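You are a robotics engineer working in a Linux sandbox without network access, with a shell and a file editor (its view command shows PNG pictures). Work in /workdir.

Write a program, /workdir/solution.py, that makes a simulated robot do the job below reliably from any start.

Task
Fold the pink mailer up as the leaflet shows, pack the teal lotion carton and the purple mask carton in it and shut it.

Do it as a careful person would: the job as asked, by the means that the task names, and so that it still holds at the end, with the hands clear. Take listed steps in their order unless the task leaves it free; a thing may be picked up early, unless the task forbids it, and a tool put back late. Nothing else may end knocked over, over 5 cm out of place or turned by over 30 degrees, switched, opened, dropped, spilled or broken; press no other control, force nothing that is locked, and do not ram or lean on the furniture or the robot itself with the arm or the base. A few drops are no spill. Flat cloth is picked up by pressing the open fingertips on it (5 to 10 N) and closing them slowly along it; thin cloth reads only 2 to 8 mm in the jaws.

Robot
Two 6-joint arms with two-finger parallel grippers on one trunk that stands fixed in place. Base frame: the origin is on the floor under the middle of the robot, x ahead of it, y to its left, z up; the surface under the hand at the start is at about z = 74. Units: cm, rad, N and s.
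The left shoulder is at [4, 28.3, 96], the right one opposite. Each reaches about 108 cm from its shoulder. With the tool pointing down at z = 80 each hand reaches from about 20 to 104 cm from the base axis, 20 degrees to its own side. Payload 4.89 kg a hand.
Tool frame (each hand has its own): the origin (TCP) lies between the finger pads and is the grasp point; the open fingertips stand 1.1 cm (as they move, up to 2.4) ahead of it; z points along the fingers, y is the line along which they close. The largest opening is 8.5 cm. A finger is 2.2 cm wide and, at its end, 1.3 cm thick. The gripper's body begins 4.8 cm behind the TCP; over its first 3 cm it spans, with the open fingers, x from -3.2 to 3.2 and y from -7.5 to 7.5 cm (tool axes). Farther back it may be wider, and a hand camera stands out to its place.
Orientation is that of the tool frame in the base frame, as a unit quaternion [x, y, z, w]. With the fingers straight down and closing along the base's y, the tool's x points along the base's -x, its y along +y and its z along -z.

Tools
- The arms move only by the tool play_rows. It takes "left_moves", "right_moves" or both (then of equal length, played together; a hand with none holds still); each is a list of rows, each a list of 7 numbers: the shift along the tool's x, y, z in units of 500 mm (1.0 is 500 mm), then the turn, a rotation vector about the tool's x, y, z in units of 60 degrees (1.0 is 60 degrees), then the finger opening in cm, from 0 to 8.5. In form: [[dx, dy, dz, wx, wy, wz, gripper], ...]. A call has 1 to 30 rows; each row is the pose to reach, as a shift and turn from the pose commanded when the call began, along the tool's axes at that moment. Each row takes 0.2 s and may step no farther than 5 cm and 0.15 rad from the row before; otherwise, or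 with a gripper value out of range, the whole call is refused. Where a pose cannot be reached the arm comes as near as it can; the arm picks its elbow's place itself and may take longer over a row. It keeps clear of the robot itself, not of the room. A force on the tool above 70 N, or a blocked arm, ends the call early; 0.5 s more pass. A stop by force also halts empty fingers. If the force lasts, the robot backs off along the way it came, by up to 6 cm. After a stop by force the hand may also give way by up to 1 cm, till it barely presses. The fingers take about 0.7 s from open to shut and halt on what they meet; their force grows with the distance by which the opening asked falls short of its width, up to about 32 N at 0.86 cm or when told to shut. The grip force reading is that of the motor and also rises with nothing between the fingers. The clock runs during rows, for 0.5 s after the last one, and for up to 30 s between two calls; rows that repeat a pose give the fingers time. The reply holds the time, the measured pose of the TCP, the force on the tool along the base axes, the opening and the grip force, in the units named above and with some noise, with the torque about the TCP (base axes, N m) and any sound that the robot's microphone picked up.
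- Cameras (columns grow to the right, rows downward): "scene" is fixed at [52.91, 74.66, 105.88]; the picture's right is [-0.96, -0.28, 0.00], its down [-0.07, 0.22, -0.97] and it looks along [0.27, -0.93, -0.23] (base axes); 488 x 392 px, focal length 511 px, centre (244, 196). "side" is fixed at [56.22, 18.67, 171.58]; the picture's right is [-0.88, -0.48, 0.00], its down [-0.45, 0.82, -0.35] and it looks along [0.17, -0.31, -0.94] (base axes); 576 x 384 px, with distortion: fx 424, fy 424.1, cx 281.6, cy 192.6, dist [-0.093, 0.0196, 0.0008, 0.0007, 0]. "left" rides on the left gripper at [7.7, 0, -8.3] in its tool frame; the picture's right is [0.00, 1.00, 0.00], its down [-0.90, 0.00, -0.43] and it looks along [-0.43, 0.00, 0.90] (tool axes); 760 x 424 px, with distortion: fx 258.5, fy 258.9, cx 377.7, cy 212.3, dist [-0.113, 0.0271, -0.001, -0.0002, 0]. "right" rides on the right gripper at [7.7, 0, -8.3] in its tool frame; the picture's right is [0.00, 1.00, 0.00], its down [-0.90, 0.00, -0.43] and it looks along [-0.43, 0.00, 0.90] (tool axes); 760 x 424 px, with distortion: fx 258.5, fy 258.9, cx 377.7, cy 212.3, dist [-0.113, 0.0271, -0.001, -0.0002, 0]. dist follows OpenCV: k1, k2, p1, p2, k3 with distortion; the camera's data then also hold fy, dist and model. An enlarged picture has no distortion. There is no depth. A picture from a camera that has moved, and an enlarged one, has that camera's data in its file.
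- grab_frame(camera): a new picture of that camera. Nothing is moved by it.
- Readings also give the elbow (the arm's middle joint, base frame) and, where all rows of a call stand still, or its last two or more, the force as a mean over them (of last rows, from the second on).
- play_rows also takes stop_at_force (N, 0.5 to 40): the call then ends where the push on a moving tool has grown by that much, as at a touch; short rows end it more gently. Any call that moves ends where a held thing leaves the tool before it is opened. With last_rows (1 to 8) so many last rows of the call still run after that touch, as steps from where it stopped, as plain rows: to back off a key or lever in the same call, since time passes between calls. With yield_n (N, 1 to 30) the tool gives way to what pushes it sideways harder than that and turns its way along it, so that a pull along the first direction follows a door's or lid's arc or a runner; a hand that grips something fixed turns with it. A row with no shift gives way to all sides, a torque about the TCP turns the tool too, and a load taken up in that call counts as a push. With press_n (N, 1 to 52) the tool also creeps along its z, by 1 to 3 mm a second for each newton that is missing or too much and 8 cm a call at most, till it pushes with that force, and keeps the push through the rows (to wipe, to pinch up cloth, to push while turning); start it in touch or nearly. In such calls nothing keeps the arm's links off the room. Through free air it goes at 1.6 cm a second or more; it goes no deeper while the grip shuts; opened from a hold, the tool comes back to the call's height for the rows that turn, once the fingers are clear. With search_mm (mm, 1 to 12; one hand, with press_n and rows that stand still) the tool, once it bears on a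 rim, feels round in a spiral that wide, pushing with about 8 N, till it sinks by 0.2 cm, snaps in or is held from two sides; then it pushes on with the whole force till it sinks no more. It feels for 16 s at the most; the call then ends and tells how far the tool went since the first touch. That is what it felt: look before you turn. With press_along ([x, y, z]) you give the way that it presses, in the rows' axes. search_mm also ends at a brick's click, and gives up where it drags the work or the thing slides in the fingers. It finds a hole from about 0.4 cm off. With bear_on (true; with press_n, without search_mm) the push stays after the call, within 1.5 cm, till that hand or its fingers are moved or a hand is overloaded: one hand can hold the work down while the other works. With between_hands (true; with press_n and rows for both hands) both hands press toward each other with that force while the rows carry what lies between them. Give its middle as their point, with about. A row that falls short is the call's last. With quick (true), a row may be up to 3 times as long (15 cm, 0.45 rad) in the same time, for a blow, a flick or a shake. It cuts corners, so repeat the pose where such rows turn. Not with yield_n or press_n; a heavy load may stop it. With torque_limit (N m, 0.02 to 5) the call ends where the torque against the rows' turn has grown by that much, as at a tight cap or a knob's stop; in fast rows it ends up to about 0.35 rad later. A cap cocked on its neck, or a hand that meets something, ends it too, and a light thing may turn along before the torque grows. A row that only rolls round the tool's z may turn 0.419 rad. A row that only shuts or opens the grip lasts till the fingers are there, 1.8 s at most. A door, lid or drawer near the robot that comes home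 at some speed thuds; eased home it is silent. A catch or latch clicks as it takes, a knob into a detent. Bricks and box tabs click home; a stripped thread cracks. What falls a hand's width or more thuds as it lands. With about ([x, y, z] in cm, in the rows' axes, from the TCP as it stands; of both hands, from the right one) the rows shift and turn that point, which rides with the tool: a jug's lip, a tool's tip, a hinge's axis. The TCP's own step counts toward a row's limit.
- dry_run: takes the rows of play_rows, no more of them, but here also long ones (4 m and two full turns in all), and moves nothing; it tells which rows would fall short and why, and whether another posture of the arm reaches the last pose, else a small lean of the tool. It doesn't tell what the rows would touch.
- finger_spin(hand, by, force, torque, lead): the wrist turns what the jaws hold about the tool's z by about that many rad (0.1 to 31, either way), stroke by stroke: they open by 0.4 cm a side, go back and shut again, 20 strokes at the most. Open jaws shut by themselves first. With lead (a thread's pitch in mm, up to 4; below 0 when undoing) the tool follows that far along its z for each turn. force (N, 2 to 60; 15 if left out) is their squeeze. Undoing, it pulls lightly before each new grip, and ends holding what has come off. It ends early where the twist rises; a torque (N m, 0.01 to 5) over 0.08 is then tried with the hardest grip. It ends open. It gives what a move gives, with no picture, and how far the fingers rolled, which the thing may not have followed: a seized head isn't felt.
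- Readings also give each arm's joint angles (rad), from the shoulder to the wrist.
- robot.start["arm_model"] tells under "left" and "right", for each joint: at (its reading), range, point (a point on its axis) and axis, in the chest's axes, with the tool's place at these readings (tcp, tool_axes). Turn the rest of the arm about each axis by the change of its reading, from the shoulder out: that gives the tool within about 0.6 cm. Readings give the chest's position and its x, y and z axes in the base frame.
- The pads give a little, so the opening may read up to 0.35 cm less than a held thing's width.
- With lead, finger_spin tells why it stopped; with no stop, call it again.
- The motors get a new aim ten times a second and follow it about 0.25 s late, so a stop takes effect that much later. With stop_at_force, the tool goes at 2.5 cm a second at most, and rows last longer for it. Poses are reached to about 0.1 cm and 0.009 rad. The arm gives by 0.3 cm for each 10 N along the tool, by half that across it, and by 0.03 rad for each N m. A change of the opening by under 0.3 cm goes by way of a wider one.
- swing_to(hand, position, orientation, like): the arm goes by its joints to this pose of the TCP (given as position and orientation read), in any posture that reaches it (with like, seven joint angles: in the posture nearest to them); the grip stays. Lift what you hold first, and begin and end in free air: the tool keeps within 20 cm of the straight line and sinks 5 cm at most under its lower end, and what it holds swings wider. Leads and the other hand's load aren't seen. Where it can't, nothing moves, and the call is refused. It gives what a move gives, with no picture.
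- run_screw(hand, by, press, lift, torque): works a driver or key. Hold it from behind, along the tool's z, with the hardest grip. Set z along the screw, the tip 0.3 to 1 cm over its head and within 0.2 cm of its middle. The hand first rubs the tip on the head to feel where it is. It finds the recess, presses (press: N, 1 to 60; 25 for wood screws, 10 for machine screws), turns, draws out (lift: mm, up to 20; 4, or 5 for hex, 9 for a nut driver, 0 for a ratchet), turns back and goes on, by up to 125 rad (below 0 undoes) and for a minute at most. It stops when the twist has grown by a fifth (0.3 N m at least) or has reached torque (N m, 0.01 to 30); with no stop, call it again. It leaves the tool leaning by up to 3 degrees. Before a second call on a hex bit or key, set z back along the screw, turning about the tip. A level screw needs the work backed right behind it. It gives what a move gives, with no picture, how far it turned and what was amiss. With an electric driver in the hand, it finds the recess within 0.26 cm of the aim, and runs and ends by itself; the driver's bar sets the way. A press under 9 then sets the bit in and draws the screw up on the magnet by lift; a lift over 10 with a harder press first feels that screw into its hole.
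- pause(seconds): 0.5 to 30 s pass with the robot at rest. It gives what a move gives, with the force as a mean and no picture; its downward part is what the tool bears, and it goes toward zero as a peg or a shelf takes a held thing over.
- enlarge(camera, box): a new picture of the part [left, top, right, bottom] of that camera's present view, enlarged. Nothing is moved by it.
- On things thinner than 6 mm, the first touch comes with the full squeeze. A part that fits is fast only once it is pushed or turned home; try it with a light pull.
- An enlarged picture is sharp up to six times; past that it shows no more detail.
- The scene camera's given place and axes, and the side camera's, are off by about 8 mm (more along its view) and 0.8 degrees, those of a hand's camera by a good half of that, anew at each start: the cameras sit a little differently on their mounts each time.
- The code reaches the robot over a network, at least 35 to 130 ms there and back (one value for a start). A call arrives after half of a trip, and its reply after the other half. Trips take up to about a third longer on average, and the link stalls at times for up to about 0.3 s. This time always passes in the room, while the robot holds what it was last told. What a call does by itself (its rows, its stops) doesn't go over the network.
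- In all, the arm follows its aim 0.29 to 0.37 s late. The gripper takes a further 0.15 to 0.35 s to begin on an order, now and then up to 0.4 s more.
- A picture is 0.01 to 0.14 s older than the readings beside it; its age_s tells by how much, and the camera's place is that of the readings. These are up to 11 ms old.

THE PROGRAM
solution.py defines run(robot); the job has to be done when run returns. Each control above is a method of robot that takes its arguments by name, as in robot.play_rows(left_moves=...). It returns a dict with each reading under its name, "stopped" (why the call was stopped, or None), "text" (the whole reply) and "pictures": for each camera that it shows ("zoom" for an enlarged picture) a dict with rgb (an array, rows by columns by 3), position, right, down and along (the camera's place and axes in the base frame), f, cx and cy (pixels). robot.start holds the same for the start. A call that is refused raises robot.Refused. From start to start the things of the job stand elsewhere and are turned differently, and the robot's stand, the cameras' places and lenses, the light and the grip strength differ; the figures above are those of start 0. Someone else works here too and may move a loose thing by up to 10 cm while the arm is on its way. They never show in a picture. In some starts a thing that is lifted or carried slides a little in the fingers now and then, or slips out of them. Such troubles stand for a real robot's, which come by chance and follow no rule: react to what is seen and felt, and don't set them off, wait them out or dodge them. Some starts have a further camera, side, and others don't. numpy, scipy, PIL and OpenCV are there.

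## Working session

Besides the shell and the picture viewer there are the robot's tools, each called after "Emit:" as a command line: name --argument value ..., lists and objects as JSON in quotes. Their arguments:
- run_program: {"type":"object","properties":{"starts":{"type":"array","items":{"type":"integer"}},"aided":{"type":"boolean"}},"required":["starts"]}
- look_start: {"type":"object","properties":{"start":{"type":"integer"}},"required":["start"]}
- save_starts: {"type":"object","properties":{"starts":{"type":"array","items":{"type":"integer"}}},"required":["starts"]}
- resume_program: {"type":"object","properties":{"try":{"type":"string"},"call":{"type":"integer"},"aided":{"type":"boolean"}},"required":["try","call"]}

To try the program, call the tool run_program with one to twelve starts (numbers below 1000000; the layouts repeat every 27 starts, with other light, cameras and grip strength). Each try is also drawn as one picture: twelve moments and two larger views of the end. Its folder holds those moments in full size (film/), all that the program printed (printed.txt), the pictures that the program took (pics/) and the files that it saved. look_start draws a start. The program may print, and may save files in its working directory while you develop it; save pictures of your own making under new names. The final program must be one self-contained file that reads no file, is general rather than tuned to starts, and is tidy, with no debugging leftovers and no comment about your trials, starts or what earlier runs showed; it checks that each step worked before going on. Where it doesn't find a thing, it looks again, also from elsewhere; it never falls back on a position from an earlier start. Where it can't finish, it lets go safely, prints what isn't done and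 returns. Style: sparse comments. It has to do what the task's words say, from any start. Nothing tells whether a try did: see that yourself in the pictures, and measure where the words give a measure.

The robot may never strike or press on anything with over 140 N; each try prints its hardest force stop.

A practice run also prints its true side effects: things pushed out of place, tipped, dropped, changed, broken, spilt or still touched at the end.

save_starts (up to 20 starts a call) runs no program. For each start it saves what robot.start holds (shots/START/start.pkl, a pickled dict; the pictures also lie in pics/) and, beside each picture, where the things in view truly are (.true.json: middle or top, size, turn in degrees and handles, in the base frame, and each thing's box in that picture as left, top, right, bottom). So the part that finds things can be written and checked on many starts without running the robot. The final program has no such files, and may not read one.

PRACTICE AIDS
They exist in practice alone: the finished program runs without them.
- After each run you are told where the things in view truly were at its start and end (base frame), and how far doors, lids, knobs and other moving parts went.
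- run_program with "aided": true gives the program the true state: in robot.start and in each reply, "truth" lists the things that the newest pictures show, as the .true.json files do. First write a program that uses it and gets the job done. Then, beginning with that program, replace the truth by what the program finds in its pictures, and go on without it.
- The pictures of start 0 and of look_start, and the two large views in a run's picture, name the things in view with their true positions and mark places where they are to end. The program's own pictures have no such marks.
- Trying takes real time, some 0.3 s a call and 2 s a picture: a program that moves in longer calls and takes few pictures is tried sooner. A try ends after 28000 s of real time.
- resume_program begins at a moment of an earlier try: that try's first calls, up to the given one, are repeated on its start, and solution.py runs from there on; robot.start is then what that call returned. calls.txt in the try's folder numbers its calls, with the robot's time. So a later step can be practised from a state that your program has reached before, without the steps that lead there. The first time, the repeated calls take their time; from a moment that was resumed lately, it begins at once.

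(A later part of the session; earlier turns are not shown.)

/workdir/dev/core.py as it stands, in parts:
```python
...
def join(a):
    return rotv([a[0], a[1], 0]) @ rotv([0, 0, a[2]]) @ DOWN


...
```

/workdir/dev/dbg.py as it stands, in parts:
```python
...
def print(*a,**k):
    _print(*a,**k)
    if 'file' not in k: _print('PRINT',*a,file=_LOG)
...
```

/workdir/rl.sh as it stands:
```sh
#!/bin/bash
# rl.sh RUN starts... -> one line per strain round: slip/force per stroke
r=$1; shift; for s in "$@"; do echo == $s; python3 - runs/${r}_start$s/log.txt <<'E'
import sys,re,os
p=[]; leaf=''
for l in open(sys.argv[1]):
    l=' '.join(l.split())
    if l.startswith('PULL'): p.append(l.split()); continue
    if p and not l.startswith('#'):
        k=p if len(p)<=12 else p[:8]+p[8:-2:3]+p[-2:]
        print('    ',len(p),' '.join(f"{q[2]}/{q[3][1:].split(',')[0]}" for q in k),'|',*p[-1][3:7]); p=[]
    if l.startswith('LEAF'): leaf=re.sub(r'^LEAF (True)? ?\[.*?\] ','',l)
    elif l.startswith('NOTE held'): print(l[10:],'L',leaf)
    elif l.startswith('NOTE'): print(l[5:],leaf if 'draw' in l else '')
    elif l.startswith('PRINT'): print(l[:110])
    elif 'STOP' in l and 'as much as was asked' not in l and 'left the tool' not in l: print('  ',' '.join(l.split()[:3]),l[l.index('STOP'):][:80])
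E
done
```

```bash
cd /workdir && ./rl.sh 069 102 | cut -c1-260 | head -16; sed -n '/=== step 5 /,/=== step 6 /p' runs/069_start102/log.txt | sed -E "s/ (r|l)(fe|be)=[-0-9]+//g; s/([0-9])\. /\1 /g; s/\.\]/]/g; s/ +/ /g" | cut -c1-190 | sed -n 12,62p
```

```text
== 102
PRINT move the purple mask carton aside: the purple mask carton is not in the fingers
draw left inner 8.1 [0. 0.] [102.58 -11.54] -98.5 [12.5 0.2]
   #28 t51 slide:1271 STOP stopped in row 3 (right hand): the force on the tool passed its limit at 70
   #30 t54 slide:1271 STOP stopped in row 5 (right hand): the force on the tool passed its limit at 70
   #31 t55 slide:1270 STOP stopped in row 3 (right hand): the force on the tool passed its limit at 70
   #32 t56 slide:1270 STOP stopped in row 4 (right hand): the force on the tool passed its limit at 70
   #34 t59 slide:1271 STOP stopped in row 4 (right hand): the force on the tool passed its limit at 70
   #36 t62 slide:1271 STOP stopped in row 3 (right hand): the force on the tool passed its limit at 70
draw left inner 6.8 [ 0.05 -0.05] [100.90 -11.73] -93.1 [12.4 0.2]
   #47 t77 slide:1271 STOP stopped in row 4 (right hand): the force on the tool passed its limit at 70
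   #49 t80 slide:1271 STOP stopped in row 5 (right hand): the force on the tool passed its limit at 70
   #50 t81 slide:1270 STOP stopped in row 3 (right hand): the force on the tool passed its limit at 70
   #52 t84 slide:1271 STOP stopped in row 3 (right hand): the force on the tool passed its limit at 70
   #53 t85 slide:1270 STOP stopped in row 2 (right hand): the force on the tool passed its limit at 70
draw left inner 0.8 [ 0.07 -0.06] [95.18 -10.93] -89.5 [12.1 0. ]
#309 t604 nudge_ears:1463 l[64.8 10.4 78.1] lF[-0 1 0]g0.00 rF[-3 -1 14]g0.26 | [67.9, -0.6, 74.2] -86 t0 F=87 B=88 L=2 lt=4 li=14 lw=1 
#310 t605 nudge_ears:1461 l[68.2 12.2 78.1] lF[ 0 -0 -0]g0.00 rF[-2 -0 11]g0.26 | [67.9, -0.6, 74.2] -86 t0 F=87 B=88 L=2 lt=4 li=14 lw=1 
#311 t607 nudge_ears:1462 l[68.4 9.1 78.1] lF[-0 0 0]g0.00 rF[-2 -0 13]g0.26 | [67.9, -0.6, 74.2] -86 t0 F=87 B=88 L=2 lt=4 li=14 lw=1 
#312 t609 nudge_ears:1463 l[68.3 10.6 78.1] lF[-1 0 -0]g0.00 rF[-4 1 14]g0.26 | [67.9, -0.6, 74.2] -86 t0 F=87 B=87 lt=4 li=14 lw=1 
#313 t610 nudge_ears:1464 l[66 16 82.1] lF[-0 1 -0]g0.00 rF[-2 -1 16]g0.26 | [67.9, -0.6, 74.2] -86 t0 F=87 B=87 lt=4 li=14 lw=1 
#314 t613 lift:1494 l[65.3 26 77.4] lF[-0 0 0]g0.00 rF[-1 1 13]g0.26 | [67.9, -0.6, 74.2] -86 t0 F=87 B=87 L=1 lt=4 li=14 
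#315 t614 lift:1495 r[62.9 -5.6 80.1] lF[0 0 0]g0.00 rF[ 1 -1 -1]g0.26 | [68.0, -0.7, 75.9] -86 t8 F=83 B=87 L=1 ro=4 rt=2 lt=4 li=14 
#316 t616 lift:1496 l[65.8 20.5 77.5] lF[0 1 0]g0.00 rF[-1 -0 -0]g0.26 | [67.9, -0.7, 75.9] -86 t8 F=83 B=87 L=1 ro=4 lo=1 rt=2 lt=4 li=24 
#317 t617 lift:1497 r[62.9 -4.9 78.5] lF[-1 0 1]g0.00 rF[-2 -0 13]g0.29 | [68.0, -0.6, 74.2] -86 t0 F=86 B=86 L=1 lo=8 rt=1 lt=8 li=41 
#318 t619 lift:1498 r[62.9 -4.9 78.5] lF[-0 0 -0]g0.00 rF[-4 -1 16]g0.29 | [68.0, -0.6, 74.2] -86 t0 F=86 B=86 L=1 lo=7 rt=1 lt=8 li=42 
#319 t623 lift:1499 l[66.3 12.2 84.2] lF[-0 1 -0]g5.55 rF[-3 -0 15]g0.29 | [68.1, -0.6, 74.2] -86 t0 F=86 B=86 lo=60 rt=1 lt=12 li=61 lw=1 
#320 t626 roll_side:1508 l[66.6 8.5 84 ] lF[-0 1 2]g5.60 rF[-3 -1 15]g0.29 | [68.1, -0.5, 74.1] -86 t0 F=86 B=86 L=1 lo=46 lt=14 li=88 lw=1 
#321 t629 roll_side:1508 l[66.6 6.7 81.1] lF[2 2 5]g5.58 rF[-2 -1 17]g0.28 | [68.1, -0.6, 74.1] -86 t0 F=86 B=88 L=1 lo=69 lt=14 li=102 lw=1 
#322 t631 roll_side:1508 l[66.7 6.7 79.5] lF[ 0 -1 12]g5.24 rF[-1 -0 15]g0.28 | [68.1, -0.6, 74.1] -86 t0 F=86 B=88 L=1 lo=64 lt=13 li=105 lw=1 
#323 t633 roll_side:1511 l[66.7 7.1 79 ] lF[ 3 -1 8]g5.38 rF[-2 -0 15]g0.28 | [68.1, -0.6, 74.1] -86 t0 F=86 B=88 L=1 lo=60 lt=13 li=106 lw=1 
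#324 t635 roll_side:1511 l[66.6 7.3 79.2] lF[ 2 -1 7]g5.11 rF[-1 -0 16]g0.28 | [68.1, -0.6, 74.1] -86 t0 F=86 B=88 L=1 lo=58 lt=13 li=106 lw=1 
#325 t636 roll_side:1511 l[66.6 7.6 79.2] lF[ 2 -3 7]g5.11 rF[-0 -0 15]g0.28 | [68.1, -0.6, 74.2] -86 t0 F=86 B=88 L=1 lo=55 lt=13 li=106 lw=1 
#326 t642 roll_side:1512 l[66.6 7.7 79.2] lF[ 1 -1 7]g5.11 rF[-0 0 15]g0.28 | [68.1, -0.5, 74.1] -86 t0 F=86 B=88 L=1 lo=55 lt=12 li=107 lw=1 
#327 t645 roll_side:1514 l[66.6 6.9 80.2] lF[-3 4 10]g4.59 rF[-1 -1 16]g0.28 | [68.1, -0.5, 74.1] -86 t0 F=86 B=88 L=1 lo=60 lt=12 li=106 lw=1 
#328 t646 roll_side:1511 l[66.6 7 79.8] lF[ 1 -1 10]g4.64 rF[-1 -0 16]g0.28 | [68.1, -0.5, 74.1] -86 t0 F=86 B=88 L=1 lo=59 lt=12 li=107 lw=1 
#329 t648 roll_side:1511 l[66.6 7.2 79.9] lF[ 0 -3 9]g4.27 rF[-0 -0 16]g0.28 | [68.1, -0.5, 74.1] -86 t0 F=86 B=88 L=1 lo=55 lt=12 li=107 lw=1 
#330 t650 roll_side:1511 l[66.6 7.5 80 ] lF[-0 -5 7]g4.16 rF[ 0 -0 15]g0.28 | [68.1, -0.5, 74.1] -86 t0 F=86 B=88 L=1 lo=52 lt=12 li=108 lw=1 
#331 t656 roll_side:1512 l[66.6 7.6 80 ] lF[-0 -2 8]g4.20 rF[-0 0 15]g0.28 | [68.1, -0.5, 74.1] -86 t0 F=86 B=88 L=1 lo=51 lt=12 li=108 lw=1 
#332 t657 roll_side:1514 l[66.6 7.3 80.3] lF[-2 0 4]g4.51 rF[-1 -1 15]g0.28 | [68.1, -0.5, 74.1] -86 t0 F=86 B=88 L=1 lo=51 lt=11 li=108 lw=1 STOP stopped in row 4 (left hand): the held thin
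#333 t658 roll_side:1514 l[66.6 6.8 80.4] lF[-1 2 4]g4.51 rF[-1 0 15]g0.28 | [68.1, -0.5, 74.1] -86 t0 F=86 B=88 L=1 lo=54 lt=11 li=108 lw=1 
#334 t660 roll_side:1511 l[66.6 7 80.2] lF[ 1 -2 7]g3.55 rF[-1 -0 16]g0.28 | [68.1, -0.5, 74.1] -86 t0 F=86 B=88 L=1 lo=54 lt=11 li=108 lw=1 
#335 t661 roll_side:1511 l[66.6 7.3 80.4] lF[-1 -2 7]g3.55 rF[-0 -0 15]g0.28 | [68.1, -0.5, 74.1] -86 t0 F=86 B=88 L=1 lo=51 lt=11 li=109 lw=1 
#336 t663 roll_side:1511 l[66.6 7.6 80.4] lF[-0 -3 6]g3.55 rF[ 0 -0 16]g0.28 | [68.1, -0.5, 74.1] -86 t0 F=86 B=88 L=1 lo=49 lt=11 li=109 lw=1 
#337 t669 roll_side:1512 l[66.6 7.6 80.4] lF[-1 -1 6]g3.55 rF[ 0 0 15]g0.28 | [68.1, -0.5, 74.1] -86 t0 F=86 B=88 L=1 lo=48 lt=11 li=109 lw=1 
#338 t671 roll_side:1514 l[66.6 6.8 81.1] lF[-1 1 4]g4.48 rF[-0 0 15]g0.28 | [68.1, -0.5, 74.1] -86 t0 F=86 B=88 L=1 lo=49 lt=11 li=110 lw=1 
PRINT lock the left side wall: the inner wall has not rolled in
#339 t678 retreat:748 l[66.5 6.8 81.2] lF[1 0 3]g5.98 rF[-0 -0 15]g0.28 | [68.1, -0.5, 74.1] -86 t0 F=86 B=88 L=1 lo=40 lt=11 li=112 lw=1 
#340 t681 retreat:750 l[65.3 8.2 99.8] lF[ 0 0 -1]g5.45 rF[-0 -0 14]g0.28 | [68.1, -0.5, 74.2] -86 t0 F=86 B=88 L=1 rt=1 ri=1 
#341 t682 retreat:748 r[62.8 -4.8 77.8] lF[-0 0 -0]g5.43 rF[-0 -0 3]g2.48 | [68.1, -0.5, 74.1] -86 t0 F=86 B=88 L=1 rt=1 ri=1 
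#342 t686 retreat:750 r[62.9 -8.2 99.3] lF[-1 -1 -0]g5.43 rF[ 0 -1 0]g2.48 | [68.1, -0.5, 74.1] -86 t0 F=86 L=1 lo=34 lt=4 li=66 lw=1 
#343 t690 stand_by:733 l[57.5 26 97.9] r[ 57.5 -25.8 97.7] lF[-0 0 0]g0.00 rF[-0 -0 0]g0.08 | [68.1, -0.5, 74.1] -86 t0 lo=34 rt=1 lt=4 ri=1 li=66 lw=1 
 SEE True n2 q[0.74, 0.66, 0.68, 0.86, 0.72, 0.76] 1.5s [68.13 -0.60] -85.7 F=87 B=88 L=1 lo=30 lt=70 
 TRUE [68.1, -0.5, 74.1] -86 t0 F=87 B=74 lo=34 rt=1 lt=4 ri=1 li=66 lw=1
#346 t695 hold_front:1340 r[63 -7.4 83 ] lF[-0 -1 0]g0.00 rF[1 0 1]g4.48 | [68.1, -0.5, 74.1] -86 t0 F=86 B=88 L=1 rt=1 ri=1 
#347 t698 hold_front:1341 r[63 -4.8 78.7] lF[-0 1 0]g0.00 rF[-0 -0 0]g4.48 | [68.1, -0.5, 74.1] -86 t0 F=86 B=88 L=1 lo=34 rt=1 ri=1 
#348 t700 pinch:1330 r[63 -4.8 78.7] lF[-0 0 -0]g0.00 rF[-0 -0 0]g0.27 | [68.1, -0.5, 74.2] -86 t0 F=87 B=87 L=1 lo=34 rt=1 ri=1 
#349 t702 hold_front:1343 r[63 -4.8 78.7] lF[0 0 0]g0.00 rF[-3 -0 13]g0.33 | [68.1, -0.5, 74.2] -86 t0 F=87 B=87 L=1 lo=34 rt=1 ri=1 
 SEE True n1 q[0.93] 0.2s [68.41 -0.81] -86.3 F=87 B=87 lo=29 lt=70 lw=1 
 TRUE [68.1, -0.5, 74.2] -86 t0 F=87 B=87 L=1 lo=34 rt=1 lt=4 ri=1 li=66 lw=1
#351 t706 roll_side:1504 l[66.6 13.1 79.2] lF[ 0 0 -0]g8.04 rF[-4 1 14]g0.27 | [68.1, -0.5, 74.2] -86 t0 F=87 B=87 lo=34 rt=1 lt=4 li=66 lw=1 
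#352 t710 roll_side:1508 l[67 7 81.5] lF[ 1 9 12]g5.80 rF[-0 -5 14]g0.32 | [68.2, -0.7, 74.2] -86 t0 F=87 B=87 L=1 lo=83 lt=-30 li=79 lw=1 
#353 t712 roll_side:1508 l[67 7.1 79.6] lF[ 3 6 14]g6.24 rF[-1 -6 15]g0.32 | [68.2, -0.7, 74.1] -86 t0 F=87 B=87 L=1 lo=75 lt=-14 li=95 lw=1 
#354 t714 roll_side:1511 l[67 7.2 79.1] lF[5 4 9]g6.39 rF[-2 -6 14]g0.32 | [68.2, -0.7, 74.2] -86 t0 F=87 B=87 L=1 lo=73 lt=-8 li=99 lw=1 
#355 t715 roll_side:1511 l[66.9 7.5 79 ] lF[3 2 5]g6.26 rF[-3 -6 14]g0.32 | [68.2, -0.7, 74.2] -86 t1 F=88 B=87 L=1 lo=72 lt=-5 li=100 lw=1 
#356 t717 roll_side:1511 l[66.8 7.8 79 ] lF[1 1 3]g6.12 rF[-2 -5 13]g0.32 | [68.2, -0.7, 74.2] -86 t1 F=88 B=87 L=1 lo=70 lt=-5 li=102 lw=1 
#357 t718 roll_side:1512 l[66.8 7.8 79 ] lF[2 2 3]g6.12 rF[-3 -6 14]g0.32 | [68.2, -0.7, 74.2] -86 t1 F=88 B=87 L=1 lo=70 lt=-5 li=102 lw=1 
```

```bash
cd /workdir && ./rl.sh 068 60 | cut -c1-300; ./rl.sh 067 6 | cut -c1-300 | head -24; ./rl.sh 070 121 | cut -c1-260
```

```text
== 60
draw front 9.1 [0. 0.] [93.33 2.50] -77.8 [5.9 2. ]
draw front 2.7 [0.05 0.09] [86.93 -0.15] -79.1 [4.9 2.8]
draw front -3.3 [0.15 0.07] [79.74 -1.34] -79.6 [5.7 3.5]
left t 75 [56. -8.] [ 3.8 -0.2] skew 29 [-4.8 28.5] str 56 L [84.54 -2.88] -79.1 [5.8 3.3]
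regrip 
soft 
     6 -8:0.8/10 -10:1.9/10 -10:2.7/14 -10:3.7/15 -10:5.7/1 -10:6.8/1 | P1,0,-0,1 g0.28 M0.0 A-0,1
left t 102 [50. -3.] [-0.7 -0.2] skew 27 None str 56 L [85.16 -3.54] -80.7 None
PRINT The mailer is folded, packed and shut.
== 6
draw front 9.1 [0. 0.] [93.49 2.57] -78.0 [5.7 2. ]
draw front 3.1 [0.04 0.08] [87.32 -0.22] -78.9 [5.7 2.8]
draw front -3.0 [0.04 0.13] [80.67 -1.49] -78.6 [5.7 3.4]
left t 77 [56. -8.] [4.1 0.1] skew 29 [-4.8 28.5] str 56 L [84.38 -2.72] -78.4 [5.8 3.3]
regrip 
     9 -8:1.2/3 -10:2.5/0 -10:3.2/6 -10:3.7/15 -10:4.4/23 -10:4.9/29 -10:5.7/31 -18:8.2/4 -26:9.4/3 | P3,-7,-0,4 g2.93 M0.3 A-0
left t 121 [48. -2.] [-7.6 -7.3] skew 0 [-2. 28.5] str 56 L [84.50 3.74] -64.5 [-4.5 3.2]
PRINT free the blank from the leaflet: the card is not between the fingers
PRINT fold the back wall up: the leaflet is not seen
draw front 5.4 [ 0.01 -0.01] LEAF False [0.42] None None
draw front -2.7 [0.01 0.02] [79.81 3.56] -62.5 [-5.5 4.7]
right t 226 [56. -1.] [-5.2 -0.3] skew 0 [-2. 28.] str 56 L [85.68 3.17] -62.3 [-6.9 3.6]
regrip 
     17 0:-0.1/23 0:0.1/35 0:0.2/42 -8:0.6/37 -14:0.7/47 -6:0.8/49 2:0.7/54 10:0.4/60 14:0.3/55 -10:0.5/57 2:0.5/57 -0:0.5/55 -0:0.5/57 | P57,-57,-6,12 g3.63 M-1.6 A1
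right t 278 [57. -4.] [-1.5 -0.2] skew 0 [-2. 27.9] str 56 L [85.42 0.72] -69.2 [-6.2 3.8]
lever 
     9 0:1.0/7 0:1.3/18 0:1.7/30 0:1.9/34 0:2.0/39 0:2.2/43 0:2.3/50 0:2.3/55 0:2.5/55 | P55,-51,-7,13 g3.39 M-2.4 A9
right t 316 [55. -5.] [-0.1 -0.3] skew 0 [-2. 27.4] str 56 L [82.73 -3.44] -79.4 [-5.6 4.2]
regrip 
     12 0:-0.0/23 0:0.1/34 0:0.3/42 -8:0.6/39 -14:0.8/45 -6:0.8/50 2:0.8/54 -6:0.8/53 -14:1.2/50 -6:1.3/54 2:1.2/57 -0:1.3/55 | P55,-55,-4,13 g3.48 M-2.5 A-1
right t 362 [55. -3.] [-1.1 -0.2] skew 0 [-2. 27.7] str 56 L [82.45 -7.68] -89.8 [-5.5 4. ]
regrip 
lever 
== 121
draw front 16.3 [0. 0.] [97.32 9.84] -89.9 [16.9 5.1]
draw front -1.0 [ 0.01 -0.01] [81.26 6.95] -99.3 [16.8 5.2]
PRINT free the blank from the leaflet: the card is not between the fingers
left t 82 [60. 2.] [-1.7 0.1] skew 34 [-6.2 25.1] str 56 L [84.21 4.89] -99.5 [17. 5.3]
soft 
     3 -8:0.2/19 -13:0.3/35 -21:-0.0/40 | P40,38,-1,9 g1.43 M1.6 A4,-1
left t 98 [60. 2.] [-1.6 0.3] skew 33 [-5.9 24.8] str 37 L [84.32 4.41] -102.3 [16.9 5.8]
hard 
     19 -4:0.2/20 -8:0.3/35 -12:0.2/45 -12:0.5/49 -12:0.6/54 -12:0.8/59 -16:0.9/62 -12:1.9/48 -9:2.2/43 -13:2.2/45 -9:2.8/38 -13:2.6/41 -17:2.2/48 | P48,40,-2,18 g0.88 M2.0 A1,49
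left t 183 [60. 2.] [-1.3 0.3] skew 25 [-6.1 25.8] str 30 L [87.60 3.99] -109.5 [17.3 5.2]
hard 
     17 -3:0.5/15 -3:0.6/31 -3:0.7/36 -3:0.8/43 -3:0.9/50 -3:0.9/54 -7:1.3/54 -11:1.4/54 -15:1.5/54 -3:2.2/43 -8:2.0/46 -12:1.7/49 -8:2.4/41 | P41,40,-2,9 g1.66 M-0.2 A4,47
left t 232 [60. 2.] [-1.2 0.4] skew 20 [-4.8 27. ] str 30 L [89.66 3.76] -113.7 [19.1 4.7]
hard 
   #127 t250 strain:1110 STOP stopped in row 3 (left hand): the force on the tool passed its limit at 74 
     6 -2:0.5/14 -2:0.9/26 -2:1.1/30 -2:1.3/35 -2:1.4/41 -2:1.6/47 | P47,31,-6,12 g0.29 M-0.1 A-2,42
left t 256 [59. 2.] [-1.2 -0.1] skew 19 [-5.2 27.9] str 30 L [90.02 3.68] -113.7 [19. 3.7]
hard 
   #143 t271 strain:1110 STOP stopped in row 2 (left hand): the force on the tool passed its limit at 70 
     5 0:0.0/22 0:0.4/33 0:0.7/38 0:0.9/42 0:3.8/3 | P3,1,-1,3 g0.33 M-0.1 A-1,6
left t 277 [57. 2.] [-1.8 -0.3] skew 19 [-5.1 27.7] str 30 L [87.62 3.16] -112.6 [18.7 3.9]
hard 
   #159 t294 strain:1124 STOP stopped (left hand): the force on the tool passed its limit at 70 N (the re
     14 -2:-0.0/23 -2:0.2/27 -2:0.4/32 -2:0.7/36 -2:0.8/41 -2:0.9/48 -2:1.0/53 -6:3.8/12 -9:4.0/28 1:4.8/38 -3:4.9/44 -7:5.1/41 | P41,37,-3,11 g1.40 M1.3 A4,7
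left t 310 [57. 2.] [ 0.3 -1.6] skew 17 [-5.2 27.4] str 30 L [90.17 2.26] -116.1 [17.6 4.2]
regrip 
hard 
     10 -1:0.8/10 -1:1.2/21 -1:1.7/30 -5:1.9/31 -7:1.8/40 -3:2.1/35 1:2.3/40 2:2.6/36 -2:2.6/35 -6:2.5/36 | P36,34,-0,11 g1.30 M1.3 A2,8
left t 353 [59. 3.] [-2.4 -2. ] skew 14 [-4.4 27.1] str 30 L [89.74 0.53] -118.5 [17.4 4.6]
hard 
     12 0:0.8/10 0:1.1/22 0:1.7/30 -4:1.9/31 0:2.0/29 4:2.0/36 0:2.0/37 -4:2.0/37 0:2.2/34 4:2.2/35 0:2.1/43 -4:2.4/39 | P39,35,-2,13 g1.53 M1.1 A4,7
left t 392 [56. 3.] [-0.7 -2.1] skew 13 [-4.5 27.2] str 30 L [88.81 1.06] -119.6 [16.8 4.5]
regrip 
hard 
     20 0:0.5/14 0:1.0/24 -3:1.1/25 1:1.3/23 5:1.4/29 1:1.4/36 -3:1.5/35 1:1.5/34 5:1.5/34 1:1.7/31 -3:1.8/38 1:2.2/31 -3:2.1/34 1:2.4/31 | P31,31,-4,14 g1.32 M-0.3 A1,7
left t 455 [58. 3.] [-1.7 -2.1] skew 12 [-4.5 27.1] str 30 L [89.44 0.90] -118.4 [16.5 4.7]
regrip 
hard 
     3 0:0.6/13 0:1.2/20 0:1.8/28 | P28,24,-1,9 g1.33 M0.1 A1,7
left t 482 [58. 3.] [-3.8 -2.3] skew 10 [-4.6 27. ] str 30 L [89.15 -0.94] -119.0 [16.3 4.7]
PRINT Stopped: the blank is stuck fast in the leaflet's stand. Not done: fold the back wall up, fold the front
```

```bash
cd /workdir && ./rl.sh 070 108 130 131 125 148 | grep -v "^regrip\|STOP" | cut -c1-215
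```

```text
== 108
draw front 11.5 [0. 0.] [100.32 -0.59] -88.6 [-2.4 3.7]
draw front -2.1 [ 0.01 -0.01] [86.36 0.56] -85.1 [-2.7 3.9]
right t 82 [61. -3.] [-4.5 -0.2] skew -24 [ 3.7 28.2] str 56 L [89.57 1.43] -84.2 [-3.1 4. ]
soft 
     6 6:0.9/8 6:1.7/13 6:2.4/19 6:3.7/16 6:5.7/1 6:6.9/0 | P0,0,0,-0 g0.30 M0.0 A0,1
right t 109 [57. -9.] [ 3.9 -0.6] skew 6 None str 56 L [90.27 6.99] -54.5 None
PRINT The mailer is folded, packed and shut.
== 130
draw front 23.6 [0. 0.] [105.32 -4.34] -93.1 [-6.4 6.3]
draw front 15.7 [ 0.15 -0.26] [97.85 -3.50] -89.6 [-6.2 5.1]
right t 119 [56. -3.] [-4.5 -0.3] skew -28 [ 3.7 26.2] str 56 L [83.43 -0.68] -84.4 [-5.2 5.8]
soft 
     10 8:0.6/13 8:1.0/24 8:1.5/30 8:1.9/36 16:1.5/42 8:1.8/35 5:2.0/36 13:1.8/41 5:2.1/34 13:2.0/38 | P38,40,3,18 g0.72 M-1.5 A-4,-1
right t 152 [57. -8.] [-1.6 -0.4] skew -26 [ 4.3 27. ] str 35 L [83.81 -1.91] -82.2 [-4.6 4.9]
hard 
     15 4:0.3/18 7:0.6/30 7:0.7/36 7:0.9/42 7:0.9/49 7:1.1/55 7:1.2/58 11:1.4/59 7:1.6/58 12:1.7/60 4:2.1/53 8:2.2/50 | P50,46,4,14 g0.31 M-0.1 A-5,48
right t 210 [59. -9.] [-0.4 -0.6] skew -25 [ 3.9 28.3] str 35 L [85.87 -1.82] -81.1 [-5.1 3.9]
hard 
     8 4:-0.0/23 5:0.0/30 5:0.1/36 5:0.1/45 5:0.3/50 5:0.4/56 9:1.0/53 5:1.4/50 | P50,45,3,15 g0.33 M-0.1 A1,46
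right t 246 [59. -9.] [-0.4 -0.6] skew -23 [ 3.9 28.5] str 35 L [86.17 -1.83] -79.7 [-5.2 3.7]
hard 
     16 4:-0.1/24 4:0.2/28 4:0.4/32 4:0.6/37 4:0.7/43 4:0.9/48 4:1.0/54 4:1.2/57 8:4.5/8 9:5.1/31 1:5.6/40 5:5.6/48 | P48,41,5,10 g0.76 M-0.9 A-3,5
right t 291 [59. -9.] [-1.3 -2.4] skew -20 [ 3.4 28.6] str 30 L [88.39 -1.24] -76.4 [-5.4 3.6]
hard 
     11 3:0.5/14 3:1.2/21 3:2.9/12 3:3.5/19 3:3.9/31 3:4.2/34 3:4.6/36 7:4.9/35 3:5.9/27 -0:6.3/29 4:6.4/35 | P35,33,2,11 g0.48 M-1.5 A-2,1
right t 345 [62. -9.] [-7.2 -2.6] skew -25 None str 30 L [97.72 3.96] -82.2 None
PRINT The mailer is folded, packed and shut.
== 131
draw front 21.9 [0. 0.] [103.30 7.27] -88.1 [-7.8 1.1]
draw front 6.3 [0.17 0.16] [86.57 1.22] -82.1 [-6.4 2.1]
draw front -1.0 [0.16 0.15] [80.19 -1.32] -71.4 [-7.8 3.4]
left t 117 [56. 13.] [5.1 0.1] skew 70 [-10.5 21.6] str 56 L [84.60 -1.88] -70.3 [-9.3 3. ]
soft 
     12 -8:0.6/12 -16:0.9/25 -24:1.3/33 -32:1.7/37 -38:2.1/36 -38:2.6/36 -38:3.1/36 -46:3.6/34 -54:4.6/31 -60:5.1/37 -52:5.9/34 -44:6.7/36 | P36,42,-10,20 g0.43 M0.9 A7,-0
left t 155 [55. 21.] [-2. -0.1] skew 65 [-11.5 23.1] str 56 L [80.64 1.28] -73.5 [-9.5 1.6]
soft 
     10 -8:0.5/15 -16:0.6/30 -24:0.8/40 -32:0.8/43 -40:1.0/40 -32:1.9/33 -29:2.4/40 -37:2.5/49 -29:3.2/44 -37:3.2/55 | P55,56,-5,20 g0.45 M2.2 A7,-2
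left t 182 [53. 23.] [-1.8 -0.2] skew 54 [-12.4 23.4] str 56 L [77.40 1.52] -83.9 [-10.8 0.7]
hard 
     11 -4:0.5/15 -8:0.9/26 -12:1.2/29 -16:1.4/34 -20:1.6/39 -24:1.8/44 -27:2.2/45 -27:2.6/46 -27:3.0/48 -27:5.0/24 -27:6.9/1 | P1,11,-0,1 g0.30 M0.1 A3,30
left t 223 [56. 25.] [-5. -0.2] skew 52 None str 56 L [84.56 1.38] -85.5 None
PRINT The mailer is folded, packed and shut.
== 125
draw front 13.2 [0. 0.] [95.28 -0.25] -102.3 [-14.4 7.8]
draw front -2.6 [0.05 0. ] [82.51 2.64] -90.2 [-14.3 7.8]
right t 101 [61. 17.] [-4.3 -0. ] skew -21 [ 3.6 24.2] str 56 L [86.22 3.82] -89.7 [-14.4 7.7]
soft 
     9 4:0.3/18 4:0.5/32 4:0.7/39 11:0.3/46 3:0.7/39 1:0.7/41 9:0.4/44 1:0.7/40 9:0.5/43 | P43,41,0,9 g0.63 M-1.9 A-4,-1
right t 132 [62. 12.] [ 1.1 -0.1] skew -21 [ 3.7 24.2] str 56 L [85.99 4.13] -88.8 [-14.3 7.7]
hard 
     11 4:0.1/20 4:0.4/33 4:0.5/41 4:0.4/49 4:0.6/55 4:0.6/60 8:0.9/63 4:1.3/59 1:1.2/62 5:1.6/56 9:1.3/67 | P67,54,0,14 g0.31 M-0.1 A-2,25
right t 172 [62. 12.] [1. 0.1] skew -20 [ 3.8 24.5] str 56 L [86.17 3.95] -88.5 [-14.3 7.4]
hard 
     26 3:0.1/21 3:0.1/38 3:0.2/45 3:0.1/54 3:0.3/58 7:0.5/62 3:0.9/60 -0:0.9/63 4:1.0/60 -0:1.1/62 4:1.1/64 8:1.5/57 4:1.6/55 -0:1.8/53 4:1.3/66 8:1.5/61 | P61,55,0,14 g0.65 M-2.4 A-4,24
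right t 264 [62. 12.] [1.1 0.1] skew -19 [ 4.3 25. ] str 56 L [87.36 4.33] -86.2 [-14. 6.7]
hard 
     38 0:-0.1/25 0:0.1/30 0:0.1/37 0:0.1/45 0:0.1/53 0:0.2/59 4:0.5/59 8:0.4/62 4:0.7/61 1:0.8/60 5:1.1/58 1:1.0/60 5:1.2/58 1:1.4/52 5:1.6/44 1:1.4/48 5:3.0/28 1:3.4/44 5:3.4/47 9:3.5/47 | P47,41,2,18 g0.24 M-1.1 
right t 373 [62. 12.] [ 1. -0.3] skew -14 [ 4.6 28. ] str 30 L [91.84 4.87] -81.6 [-14.7 3.7]
hard 
     13 0:0.2/19 0:0.5/32 0:0.5/39 0:0.6/47 0:0.7/53 4:1.0/55 4:1.2/52 0:1.3/54 -4:1.4/55 1:1.4/59 4:4.6/5 | P5,2,4,6 g0.32 M-0.2 A1,3
right t 411 [62. 12.] [ 0.8 -0.1] skew -17 [ 4.8 28.5] str 30 L [91.52 4.51] -84.7 [-14.4 3.2]
hard 
     33 0:0.2/19 0:0.2/37 0:0.4/42 0:0.3/51 4:1.4/42 0:1.9/35 -4:1.7/45 -5:1.6/55 -1:2.0/49 -5:2.6/46 7:2.2/55 -5:2.9/44 7:2.7/48 -5:3.1/44 7:2.7/51 -5:3.3/40 3:3.1/45 7:2.9/49 | P49,45,-1,19 g0.41 M-1.6 A-4,45
right t 490 [62. 12.] [ 0.8 -0.3] skew -29 [ 5.8 30.3] str 30 L [90.95 5.11] -96.5 [-13.6 1.2]
hard 
     7 4:0.1/21 8:0.0/40 8:0.3/44 8:0.4/50 8:0.5/53 12:4.3/0 16:5.4/-0 | P-0,-4,0,-0 g0.28 M0.0 A-3,16
right t 513 [62. 12.] [ 0.5 -1.6] skew -30 None str 30 L [98.07 5.33] -98.9 None
== 148
draw front 16.3 [0. 0.] [97.34 9.87] -90.0 [16.9 5.2]
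draw front -1.0 [ 0.01 -0. ] [81.23 6.86] -98.5 [16.8 5. ]
left t 59 [56. -0.] [4.2 0.2] skew 35 [-5.9 24.7] str 56 L [83.18 6.08] -100.2 [16.8 5.8]
soft 
     8 -8:0.1/22 -13:-0.0/41 -21:-0.4/49 -13:0.3/38 -10:0.8/42 -18:0.4/57 -10:1.0/47 -18:0.7/60 | P60,59,-3,18 g0.57 M2.3 A7,-2
left t 89 [59. 4.] [-1. 0.] skew 32 [-5.9 24.7] str 56 L [83.58 6.53] -102.8 [16.8 5.9]
hard 
     11 -4:0.2/20 -8:0.4/34 -10:0.4/42 -10:0.5/48 -10:0.7/53 -10:0.8/59 -14:0.8/65 -10:1.5/55 -7:1.4/61 -11:1.3/63 -15:5.0/3 | P3,0,-2,2 g0.32 M0.1 A-0,6
left t 131 [59. 4.] [-0.6 0. ] skew 29 [-6.1 25.1] str 56 L [85.09 6.97] -104.8 [17. 5.6]
hard 
     33 -4:0.3/18 -6:0.4/34 -6:0.4/41 -6:0.5/47 -6:0.7/53 -6:0.7/60 -10:0.8/62 -14:0.9/61 -10:1.2/57 -7:1.2/64 -11:1.5/55 -7:1.6/61 -19:1.4/60 -11:1.7/60 -3:1.8/63 -15:1.7/63 -19:1.7/60 -15:3.1/40 | P40,33,8,20 g0.2
left t 209 [59. 4.] [-0. 0.] skew 21 [-5.1 28.1] str 56 L [90.17 5.97] -112.8 [19.1 3.5]
hard 
     40 -4:-0.0/23 -4:0.1/29 -4:0.3/33 -4:0.5/38 -4:0.6/45 -4:0.8/50 -4:0.9/56 -4:0.9/61 -8:1.2/62 -3:2.1/56 -9:1.9/62 -3:2.5/58 -9:2.4/63 -3:2.9/56 -9:2.6/64 -3:3.1/57 -9:2.8/66 -3:3.2/60 -9:3.1/66 -11:3.2/61 | P61
left t 297 [59. 6.] [-3.7 -0.1] skew 7 [-5.1 28.5] str 56 L [91.15 1.82] -125.3 [17.7 3.2]
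lever 
     8 0:0.1/20 0:0.4/34 0:0.5/41 0:0.5/48 0:0.7/53 0:0.8/59 0:0.9/62 0:1.1/61 | P61,47,-1,14 g0.33 M0.2 A1,25
left t 350 [56. -1.] [5.4 0.1] skew 7 [-5.1 28.2] str 56 L [93.89 1.24] -126.6 [17.7 3.5]
lever 
     8 0:0.1/21 0:0.3/36 0:0.4/42 0:0.4/50 0:0.5/56 0:0.6/60 0:0.9/60 0:1.0/62 | P62,47,-3,15 g0.32 M0.2 A0,24
left t 393 [56. -1.] [5.4 0.1] skew 8 [-5.1 28.6] str 56 L [94.25 1.44] -125.6 [18.3 3. ]
hard 
     18 2:0.3/18 2:0.6/30 2:0.8/36 2:0.9/42 2:1.0/49 2:1.1/54 2:1.2/60 2:1.5/60 6:1.9/59 2:2.3/59 6:2.7/52 6:2.9/47 2:2.7/50 | P50,50,-1,9 g0.79 M-0.4 A-2,25
left t 486 [56. 5.] [-3.8 0. ] skew 8 [-5.1 29. ] str 30 L [88.00 1.04] -125.6 [18. 2.7]
hard 
     26 2:0.2/20 2:0.4/33 2:0.7/37 2:0.6/47 2:0.8/52 2:1.0/56 6:1.5/51 9:1.4/56 5:1.8/53 9:1.8/54 6:2.1/51 2:1.9/58 5:2.2/57 9:2.4/54 5:2.3/57 2:2.2/58 | P58,50,-3,13 g0.31 M0.5 A0,35
left t 573 [56. 5.] [-3.8 -0.1] skew 8 [-5.2 29.3] str 30 L [88.10 0.92] -124.5 [17.6 2.4]
hard 
     27 2:0.3/18 2:0.6/31 2:0.7/37 2:0.8/44 2:0.9/50 2:0.9/54 2:1.3/54 6:1.7/51 8:1.6/56 6:2.1/51 2:2.1/57 4:2.5/54 8:2.5/57 6:2.7/53 4:2.8/56 2:2.6/58 | P58,53,-4,13 g0.30 M0.3 A0,34
left t 669 [56. 5.] [-3.8 -0.1] skew 9 [-5.3 30.5] str 30 L [89.00 0.64] -123.5 [17.6 1.2]
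hard 
     26 1:0.4/16 1:0.6/31 1:0.6/38 1:0.7/45 1:0.8/51 1:1.2/53 5:1.5/53 8:1.5/56 4:1.8/53 8:1.7/58 5:1.9/53 1:2.0/55 4:2.2/54 8:2.2/54 4:2.2/56 1:2.2/56 | P56,52,-2,12 g0.35 M0.2 A-1,34
left t 762 [56. 5.] [-3.5 -0.1] skew 11 [-5.5 31.4] str 30 L [89.45 0.76] -121.3 [17.6 0.2]
hard 
     26 0:0.2/19 0:0.4/33 0:0.5/40 0:0.5/47 0:0.8/51 -1:1.0/55 3:1.3/51 7:1.3/56 3:1.6/54 7:1.6/55 3:1.8/54 -1:1.9/57 3:2.0/57 7:2.1/56 3:2.1/56 -1:1.9/58 | P58,51,-3,12 g0.35 M0.4 A0,36
left t 834 [56. 5.] [-3.4 -0.1] skew 10 [-5.4 31.4] str 30 L [89.52 0.81] -121.5 [17.3 0.3]
hard 
     26 0:0.4/16 0:0.6/30 0:0.7/37 0:0.7/45 0:0.8/50 0:0.9/54 -0:1.2/54 4:1.4/53 7:1.4/55 4:1.7/52 -0:1.7/57 3:2.1/53 7:2.0/56 4:2.2/53 7:5.5/3 3:6.5/1 | P1,15,0,0 g0.28 M0.1 A-1,46
left t 915 [56. 5.] [-3.4 -0.2] skew 18 None str 30 L [92.69 -1.50] -114.0 None
```

```bash
cd /workdir && awk '/NOTE held left t 277/{f=1} /NOTE held left t 353/{print; exit} f{print}' runs/070_start121/log.txt | grep -v "PULL\|dry" | sed -E "s/([0-9])\. /\1 /g; s/\.\]/]/g; s/ +/ /g" | cut -c1-185; python3 - <<'E'
import re
t=open('/workdir/runs/070_start121/calls.txt').read().splitlines()
print(len(t)); print('\n'.join(l[:260] for l in t[157:161]))
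E
```

```text
 NOTE held left t 277 [57 2] [-1.8 -0.3] skew 19 [-5.1 27.7] str 30
 NOTE hard
#149 t280 meet_board:1081 r[ 80.5 -11 78.4] lF[-3 -2 20]g0.30 rF[-3 1 4]g8.61 | [60.1, -2.6, 74.3] -132 t1 F=101 B=-2 L=3 lw=-5 
#150 t281 meet_board:1082 r[ 80.4 -11 78.3] lF[-2 -2 10]g0.30 rF[-2 1 1]g8.57 | [60.1, -2.7, 74.3] -132 t1 F=99 L=3 lw=-6 STOP stopped in row 1 (right hand): the force on the tool chang
#151 t282 strain:1103 l[57.9 1.6 76.7] lF[-3 -2 28]g0.30 rF[-4 0 5]g8.61 | [60.2, -2.8, 74.2] -132 t0 F=100 B=2 L=2 lw=-7 
#152 t284 strain:1110 l[58.3 1.4 76.7] r[ 81.2 -11.4 78.4] lF[ 7 -6 34]g0.30 rF[-20 11 6]g8.61 | [60.7, -3.1, 74.3] -132 t1 F=99 B=1 lw=-7 
#153 t285 strain:1110 l[58.4 1.3 76.7] r[ 81.4 -11.6 78.5] lF[ 9 -6 44]g0.30 rF[-24 13 6]g8.61 | [60.8, -3.2, 74.3] -132 t1 F=99 B=1 L=-2 lw=-7 
#154 t287 strain:1110 l[58.6 1.2 76.7] r[ 81.7 -11.9 78.6] lF[13 -9 45]g0.30 rF[-28 16 8]g8.55 | [61.0, -3.3, 74.2] -132 t1 F=98 L=-1 lw=-6 
#155 t288 strain:1110 l[58.8 1.2 76.6] r[ 81.9 -12.1 78.5] lF[ 18 -11 42]g0.30 rF[-32 17 9]g8.55 | [61.2, -3.4, 74.2] -132 t1 F=98 L=-2 lw=-5 
#156 t289 strain:1110 l[59 1.1 76.7] r[ 82.2 -12.2 78.6] lF[ 24 -12 44]g0.29 rF[-39 17 10]g8.60 | [61.4, -3.4, 74.2] -132 t1 F=97 L=-1 lw=-2 
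#157 t291 strain:1110 l[59.2 1 76.6] r[ 82.4 -12.3 78.7] lF[ 29 -14 42]g0.29 rF[-44 20 11]g8.60 | [61.7, -3.5, 74.2] -132 t1 F=97 B=1 L=-2 lw=-1 
#158 t292 strain:1110 l[59.3 1 76.7] r[ 82.7 -12.5 78.7] lF[ 32 -15 48]g0.37 rF[-49 24 13]g8.60 | [61.9, -3.6, 74.2] -133 t1 F=94 B=1 L=-2 lw=-1 
#159 t294 strain:1124 lF[ 32 -16 49]g0.31 rF[-46 23 12]g8.54 | [62.0, -3.7, 74.2] -132 t1 F=95 L=2 lw=-1 STOP stopped (left hand): the force on the tool passed its limit at 70 N (the re
#160 t295 strain:1110 l[59.8 0.8 76.9] r[ 83 -12.5 78.8] lF[10 -5 4]g0.28 rF[-11 6 6]g8.58 | [62.3, -3.8, 74.3] -133 t1 F=94 L=2 lw=-1 
#161 t297 strain:1110 l[60.2 0.4 76.9] r[ 83.9 -12.5 78.8] lF[ 21 -13 9]g0.28 rF[-23 15 9]g8.57 | [62.8, -4.0, 74.3] -134 t1 F=93 L=2 lw=-1 
#162 t298 strain:1110 l[60.2 0.4 76.8] r[ 84 -12.8 78.7] lF[ 23 -16 7]g0.33 rF[-26 17 9]g8.59 | [63.0, -4.0, 74.2] -134 t1 F=92 L=2 lw=-1 
#163 t299 strain:1110 l[60.2 0.3 76.8] r[ 84 -13 78.6] lF[ 25 -18 6]g0.52 rF[-29 18 9]g8.69 | [63.1, -4.0, 74.2] -134 t0 F=90 L=1 lw=-1 
#164 t301 strain:1110 l[60.3 0.2 76.9] r[ 84.2 -13.2 78.5] lF[ 27 -20 6]g0.59 rF[-32 20 8]g8.64 | [63.4, -4.1, 74.2] -134 t1 F=87 L=2 lo=-1 lw=-1 
#165 t302 strain:1110 l[60.5 0.3 76.9] r[ 84.7 -13.4 78.7] lF[ 34 -19 5]g1.06 rF[-38 22 11]g8.65 | [63.9, -4.1, 74.2] -134 t1 F=83 L=2 lo=-1 lw=-1 
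#166 t303 strain:1110 l[60.5 0.3 77 ] r[ 85.1 -13.3 78.8] lF[ 32 -18 7]g1.40 rF[-35 21 11]g8.65 | [64.2, -4.0, 74.3] -134 t1 F=80 L=1 ro=1 lw=-1 
#167 t306 strain:1129 l[59.7 0.8 79.3] r[ 83.5 -12.5 78.9] lF[ 16 -12 -2]g0.34 rF[-16 11 9]g8.61 | [63.0, -2.8, 75.8] -135 t10 F=84 B=4 L=8 lw=-1 
#168 t307 leave_board:1089 r[ 83.2 -12.7 85.5] lF[-0 -1 -1]g0.32 rF[ 0 -0 -0]g8.53 | [62.6, -2.4, 75.8] -134 t11 F=84 B=6 L=7 lw=-1 
#169 t310 watch:1058 r[ 61.9 -20 93.4] lF[ 0 0 -0]g0.32 rF[-1 -0 1]g8.53 | [62.6, -2.4, 75.7] -133 t11 F=84 B=6 
 SEE True n1 q[0.66] 0.1s [62.61 -2.26] -132.8 F=100 rfe=1 lfe=-2 
 TRUE [62.6, -2.4, 75.7] -133 t11 F=84 B=6
 LEAF True [0.82] [90.17 2.26] -116.1 [17.6 4.2]
 NOTE held left t 310 [57 2] [ 0.3 -1.6] skew 17 [-5.2 27.4] str 30
#171 t312 retake_wall:1032 l[59.4 0.9 80.1] lF[ 0 -0 0]g8.07 rF[-0 0 -0]g8.53 | [63.1, -3.1, 74.3] -132 t1 F=58 rbe=1 lo=-1 
#172 t314 retake_wall:1033 l[62 2.4 79.7] lF[-4 -0 3]g0.32 rF[ 0 -0 -0]g8.53 | [63.2, -4.5, 74.3] -132 t1 F=85 rbe=1 
#173 t316 pinch:1392 l[62 2.4 79.7] lF[-0 0 1]g0.28 rF[-0 -0 -0]g8.53 | [63.2, -4.6, 74.3] -132 t1 F=85 rbe=1 
#174 t317 seat:1038 l[62.4 2.3 79.5] lF[-1 -1 1]g0.28 rF[ 1 -1 -0]g8.53 | [63.0, -4.1, 74.2] -132 t0 F=95 B=2 
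 NOTE regrip
 NOTE hard
#176 t318 draw_by:1048 l[60.5 2.1 79.8] lF[-1 1 2]g0.28 rF[ 0 -0 -1]g8.53 | [61.0, -4.2, 74.4] -132 t2 F=94 B=1 rbe=1 
#177 t319 pinch:1392 l[60.4 2.1 79.8] lF[-0 -0 1]g0.28 rF[-0 -0 -0]g8.53 | [61.0, -4.2, 74.4] -132 t2 F=94 B=1 rbe=1 ro=1 
#178 t320 seat:1038 l[60.4 2 79.5] lF[-1 -0 2]g0.28 rF[ 0 -0 1]g8.53 | [60.9, -4.2, 74.2] -132 t0 F=96 B=1 rbe=1 
#179 t323 meet_board:1081 r[ 80.4 -11.7 78.2] lF[-1 -0 4]g0.28 rF[-1 -0 1]g8.53 | [61.0, -4.2, 74.3] -132 t1 F=95 B=1 L=2 lw=-7 
#180 t324 meet_board:1082 r[ 81 -12.3 78 ] lF[-2 -0 6]g0.28 rF[ 1 1 -0]g8.53 | [61.0, -4.2, 74.3] -132 t1 F=94 L=3 lw=-5 STOP stopped in row 5 (right hand): the force on the tool change
#181 t326 strain:1103 l[60.5 2 78.7] lF[ 0 -1 6]g0.28 rF[-1 -1 2]g8.53 | [61.1, -4.4, 74.2] -132 t0 F=95 B=2 L=3 lw=-6 
#182 t328 strain:1110 l[60.8 1.9 78 ] r[ 81.8 -12.9 78.1] lF[ 6 -6 8]g0.34 rF[-9 5 4]g8.56 | [61.5, -4.7, 74.3] -131 t1 F=94 L=3 lw=-6 
#183 t329 strain:1110 l[61.1 1.6 77.6] r[ 82.5 -13.3 78.4] lF[ 15 -12 3]g0.34 rF[-17 11 6]g8.56 | [62.0, -5.0, 74.2] -131 t1 F=93 L=3 lo=-1 lw=-5 
#184 t331 strain:1110 l[61.3 1.5 77.4] r[ 83 -13.8 78.4] lF[ 21 -16 6]g0.73 rF[-25 17 10]g8.56 | [62.5, -5.2, 74.2] -131 t1 F=86 L=2 lo=-1 lw=-4 
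#185 t337 strain:1124 lF[ 21 -16 5]g0.73 rF[-22 15 10]g8.59 | [62.7, -5.0, 74.2] -131 t0 F=87 L=2 lw=-3 
#186 t339 strain:1110 l[61.5 1.4 76.9] r[ 83.3 -13.8 78.5] lF[ 24 -16 8]g0.59 rF[-25 18 11]g8.63 | [62.9, -4.9, 74.2] -131 t1 F=88 L=2 lw=-3 
#187 t340 strain:1110 l[61.6 1.3 76.9] r[ 83.6 -14 78.5] lF[ 31 -20 4]g0.69 rF[-32 23 14]g8.63 | [63.2, -4.9, 74.2] -131 t0 F=86 L=2 lw=-2 
#188 t341 strain:1110 l[61.6 1.3 76.9] r[ 83.6 -14 78.4] lF[ 30 -21 4]g0.59 rF[-29 20 12]g8.63 | [63.2, -4.9, 74.2] -131 t0 F=87 L=1 lw=-2 
#189 t343 strain:1110 l[61.6 1.3 77 ] r[ 83.7 -14.2 78.3] lF[ 29 -23 5]g1.13 rF[-34 22 11]g8.63 | [63.5, -5.0, 74.2] -131 t0 F=83 L=1 lw=-2 
#190 t344 strain:1110 l[61.6 1.3 77.1] r[ 83.8 -14.3 78.4] lF[ 28 -22 7]g1.09 rF[-31 19 10]g8.63 | [63.5, -5.0, 74.2] -131 t0 F=82 L=2 lw=-2 
#191 t346 strain:1110 l[61.6 1.3 77.1] r[ 83.9 -14.3 78.4] lF[ 29 -20 7]g1.09 rF[-30 19 12]g8.63 | [63.6, -4.8, 74.2] -131 t0 F=82 L=2 lw=-1 
#192 t347 strain:1110 l[61.6 1.3 77.1] r[ 84 -14.2 78.5] lF[ 28 -20 8]g1.30 rF[-29 22 11]g8.63 | [63.8, -4.8, 74.2] -131 t0 F=80 L=2 lo=-1 lw=-1 
#193 t349 strain:1129 l[61 1.7 79.4] r[ 82.6 -13.5 78.6] lF[ 11 -10 2]g0.29 rF[-9 11 3]g8.60 | [62.6, -3.8, 75.8] -132 t10 F=83 B=4 L=8 lw=-1 
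#194 t351 leave_board:1089 r[ 82.2 -13.5 85 ] lF[-1 -0 0]g0.29 rF[-0 0 0]g8.52 | [62.1, -3.4, 75.7] -132 t11 F=84 B=6 L=7 lw=-1 
#195 t353 watch:1058 r[ 61.9 -18.8 93 ] lF[-0 0 -1]g0.29 rF[-1 -1 0]g8.52 | [62.1, -3.4, 75.7] -132 t11 F=84 B=6 
 SEE True n1 q[0.76] 0.1s [62.16 -3.31] -132.1 F=100 rfe=1 lfe=-2 
 TRUE [62.1, -3.4, 75.7] -132 t11 F=84 B=6 lo=-1
 LEAF True [0.83] [89.74 0.53] -118.5 [17.4 4.6]
 NOTE held left t 353 [59 3] [-2.4 -2 ] skew 14 [-4.4 27.1] str 30
289
158 292.0 s play_rows
159 293.8 s pause
160 295.2 s play_rows
161 296.7 s play_rows
```

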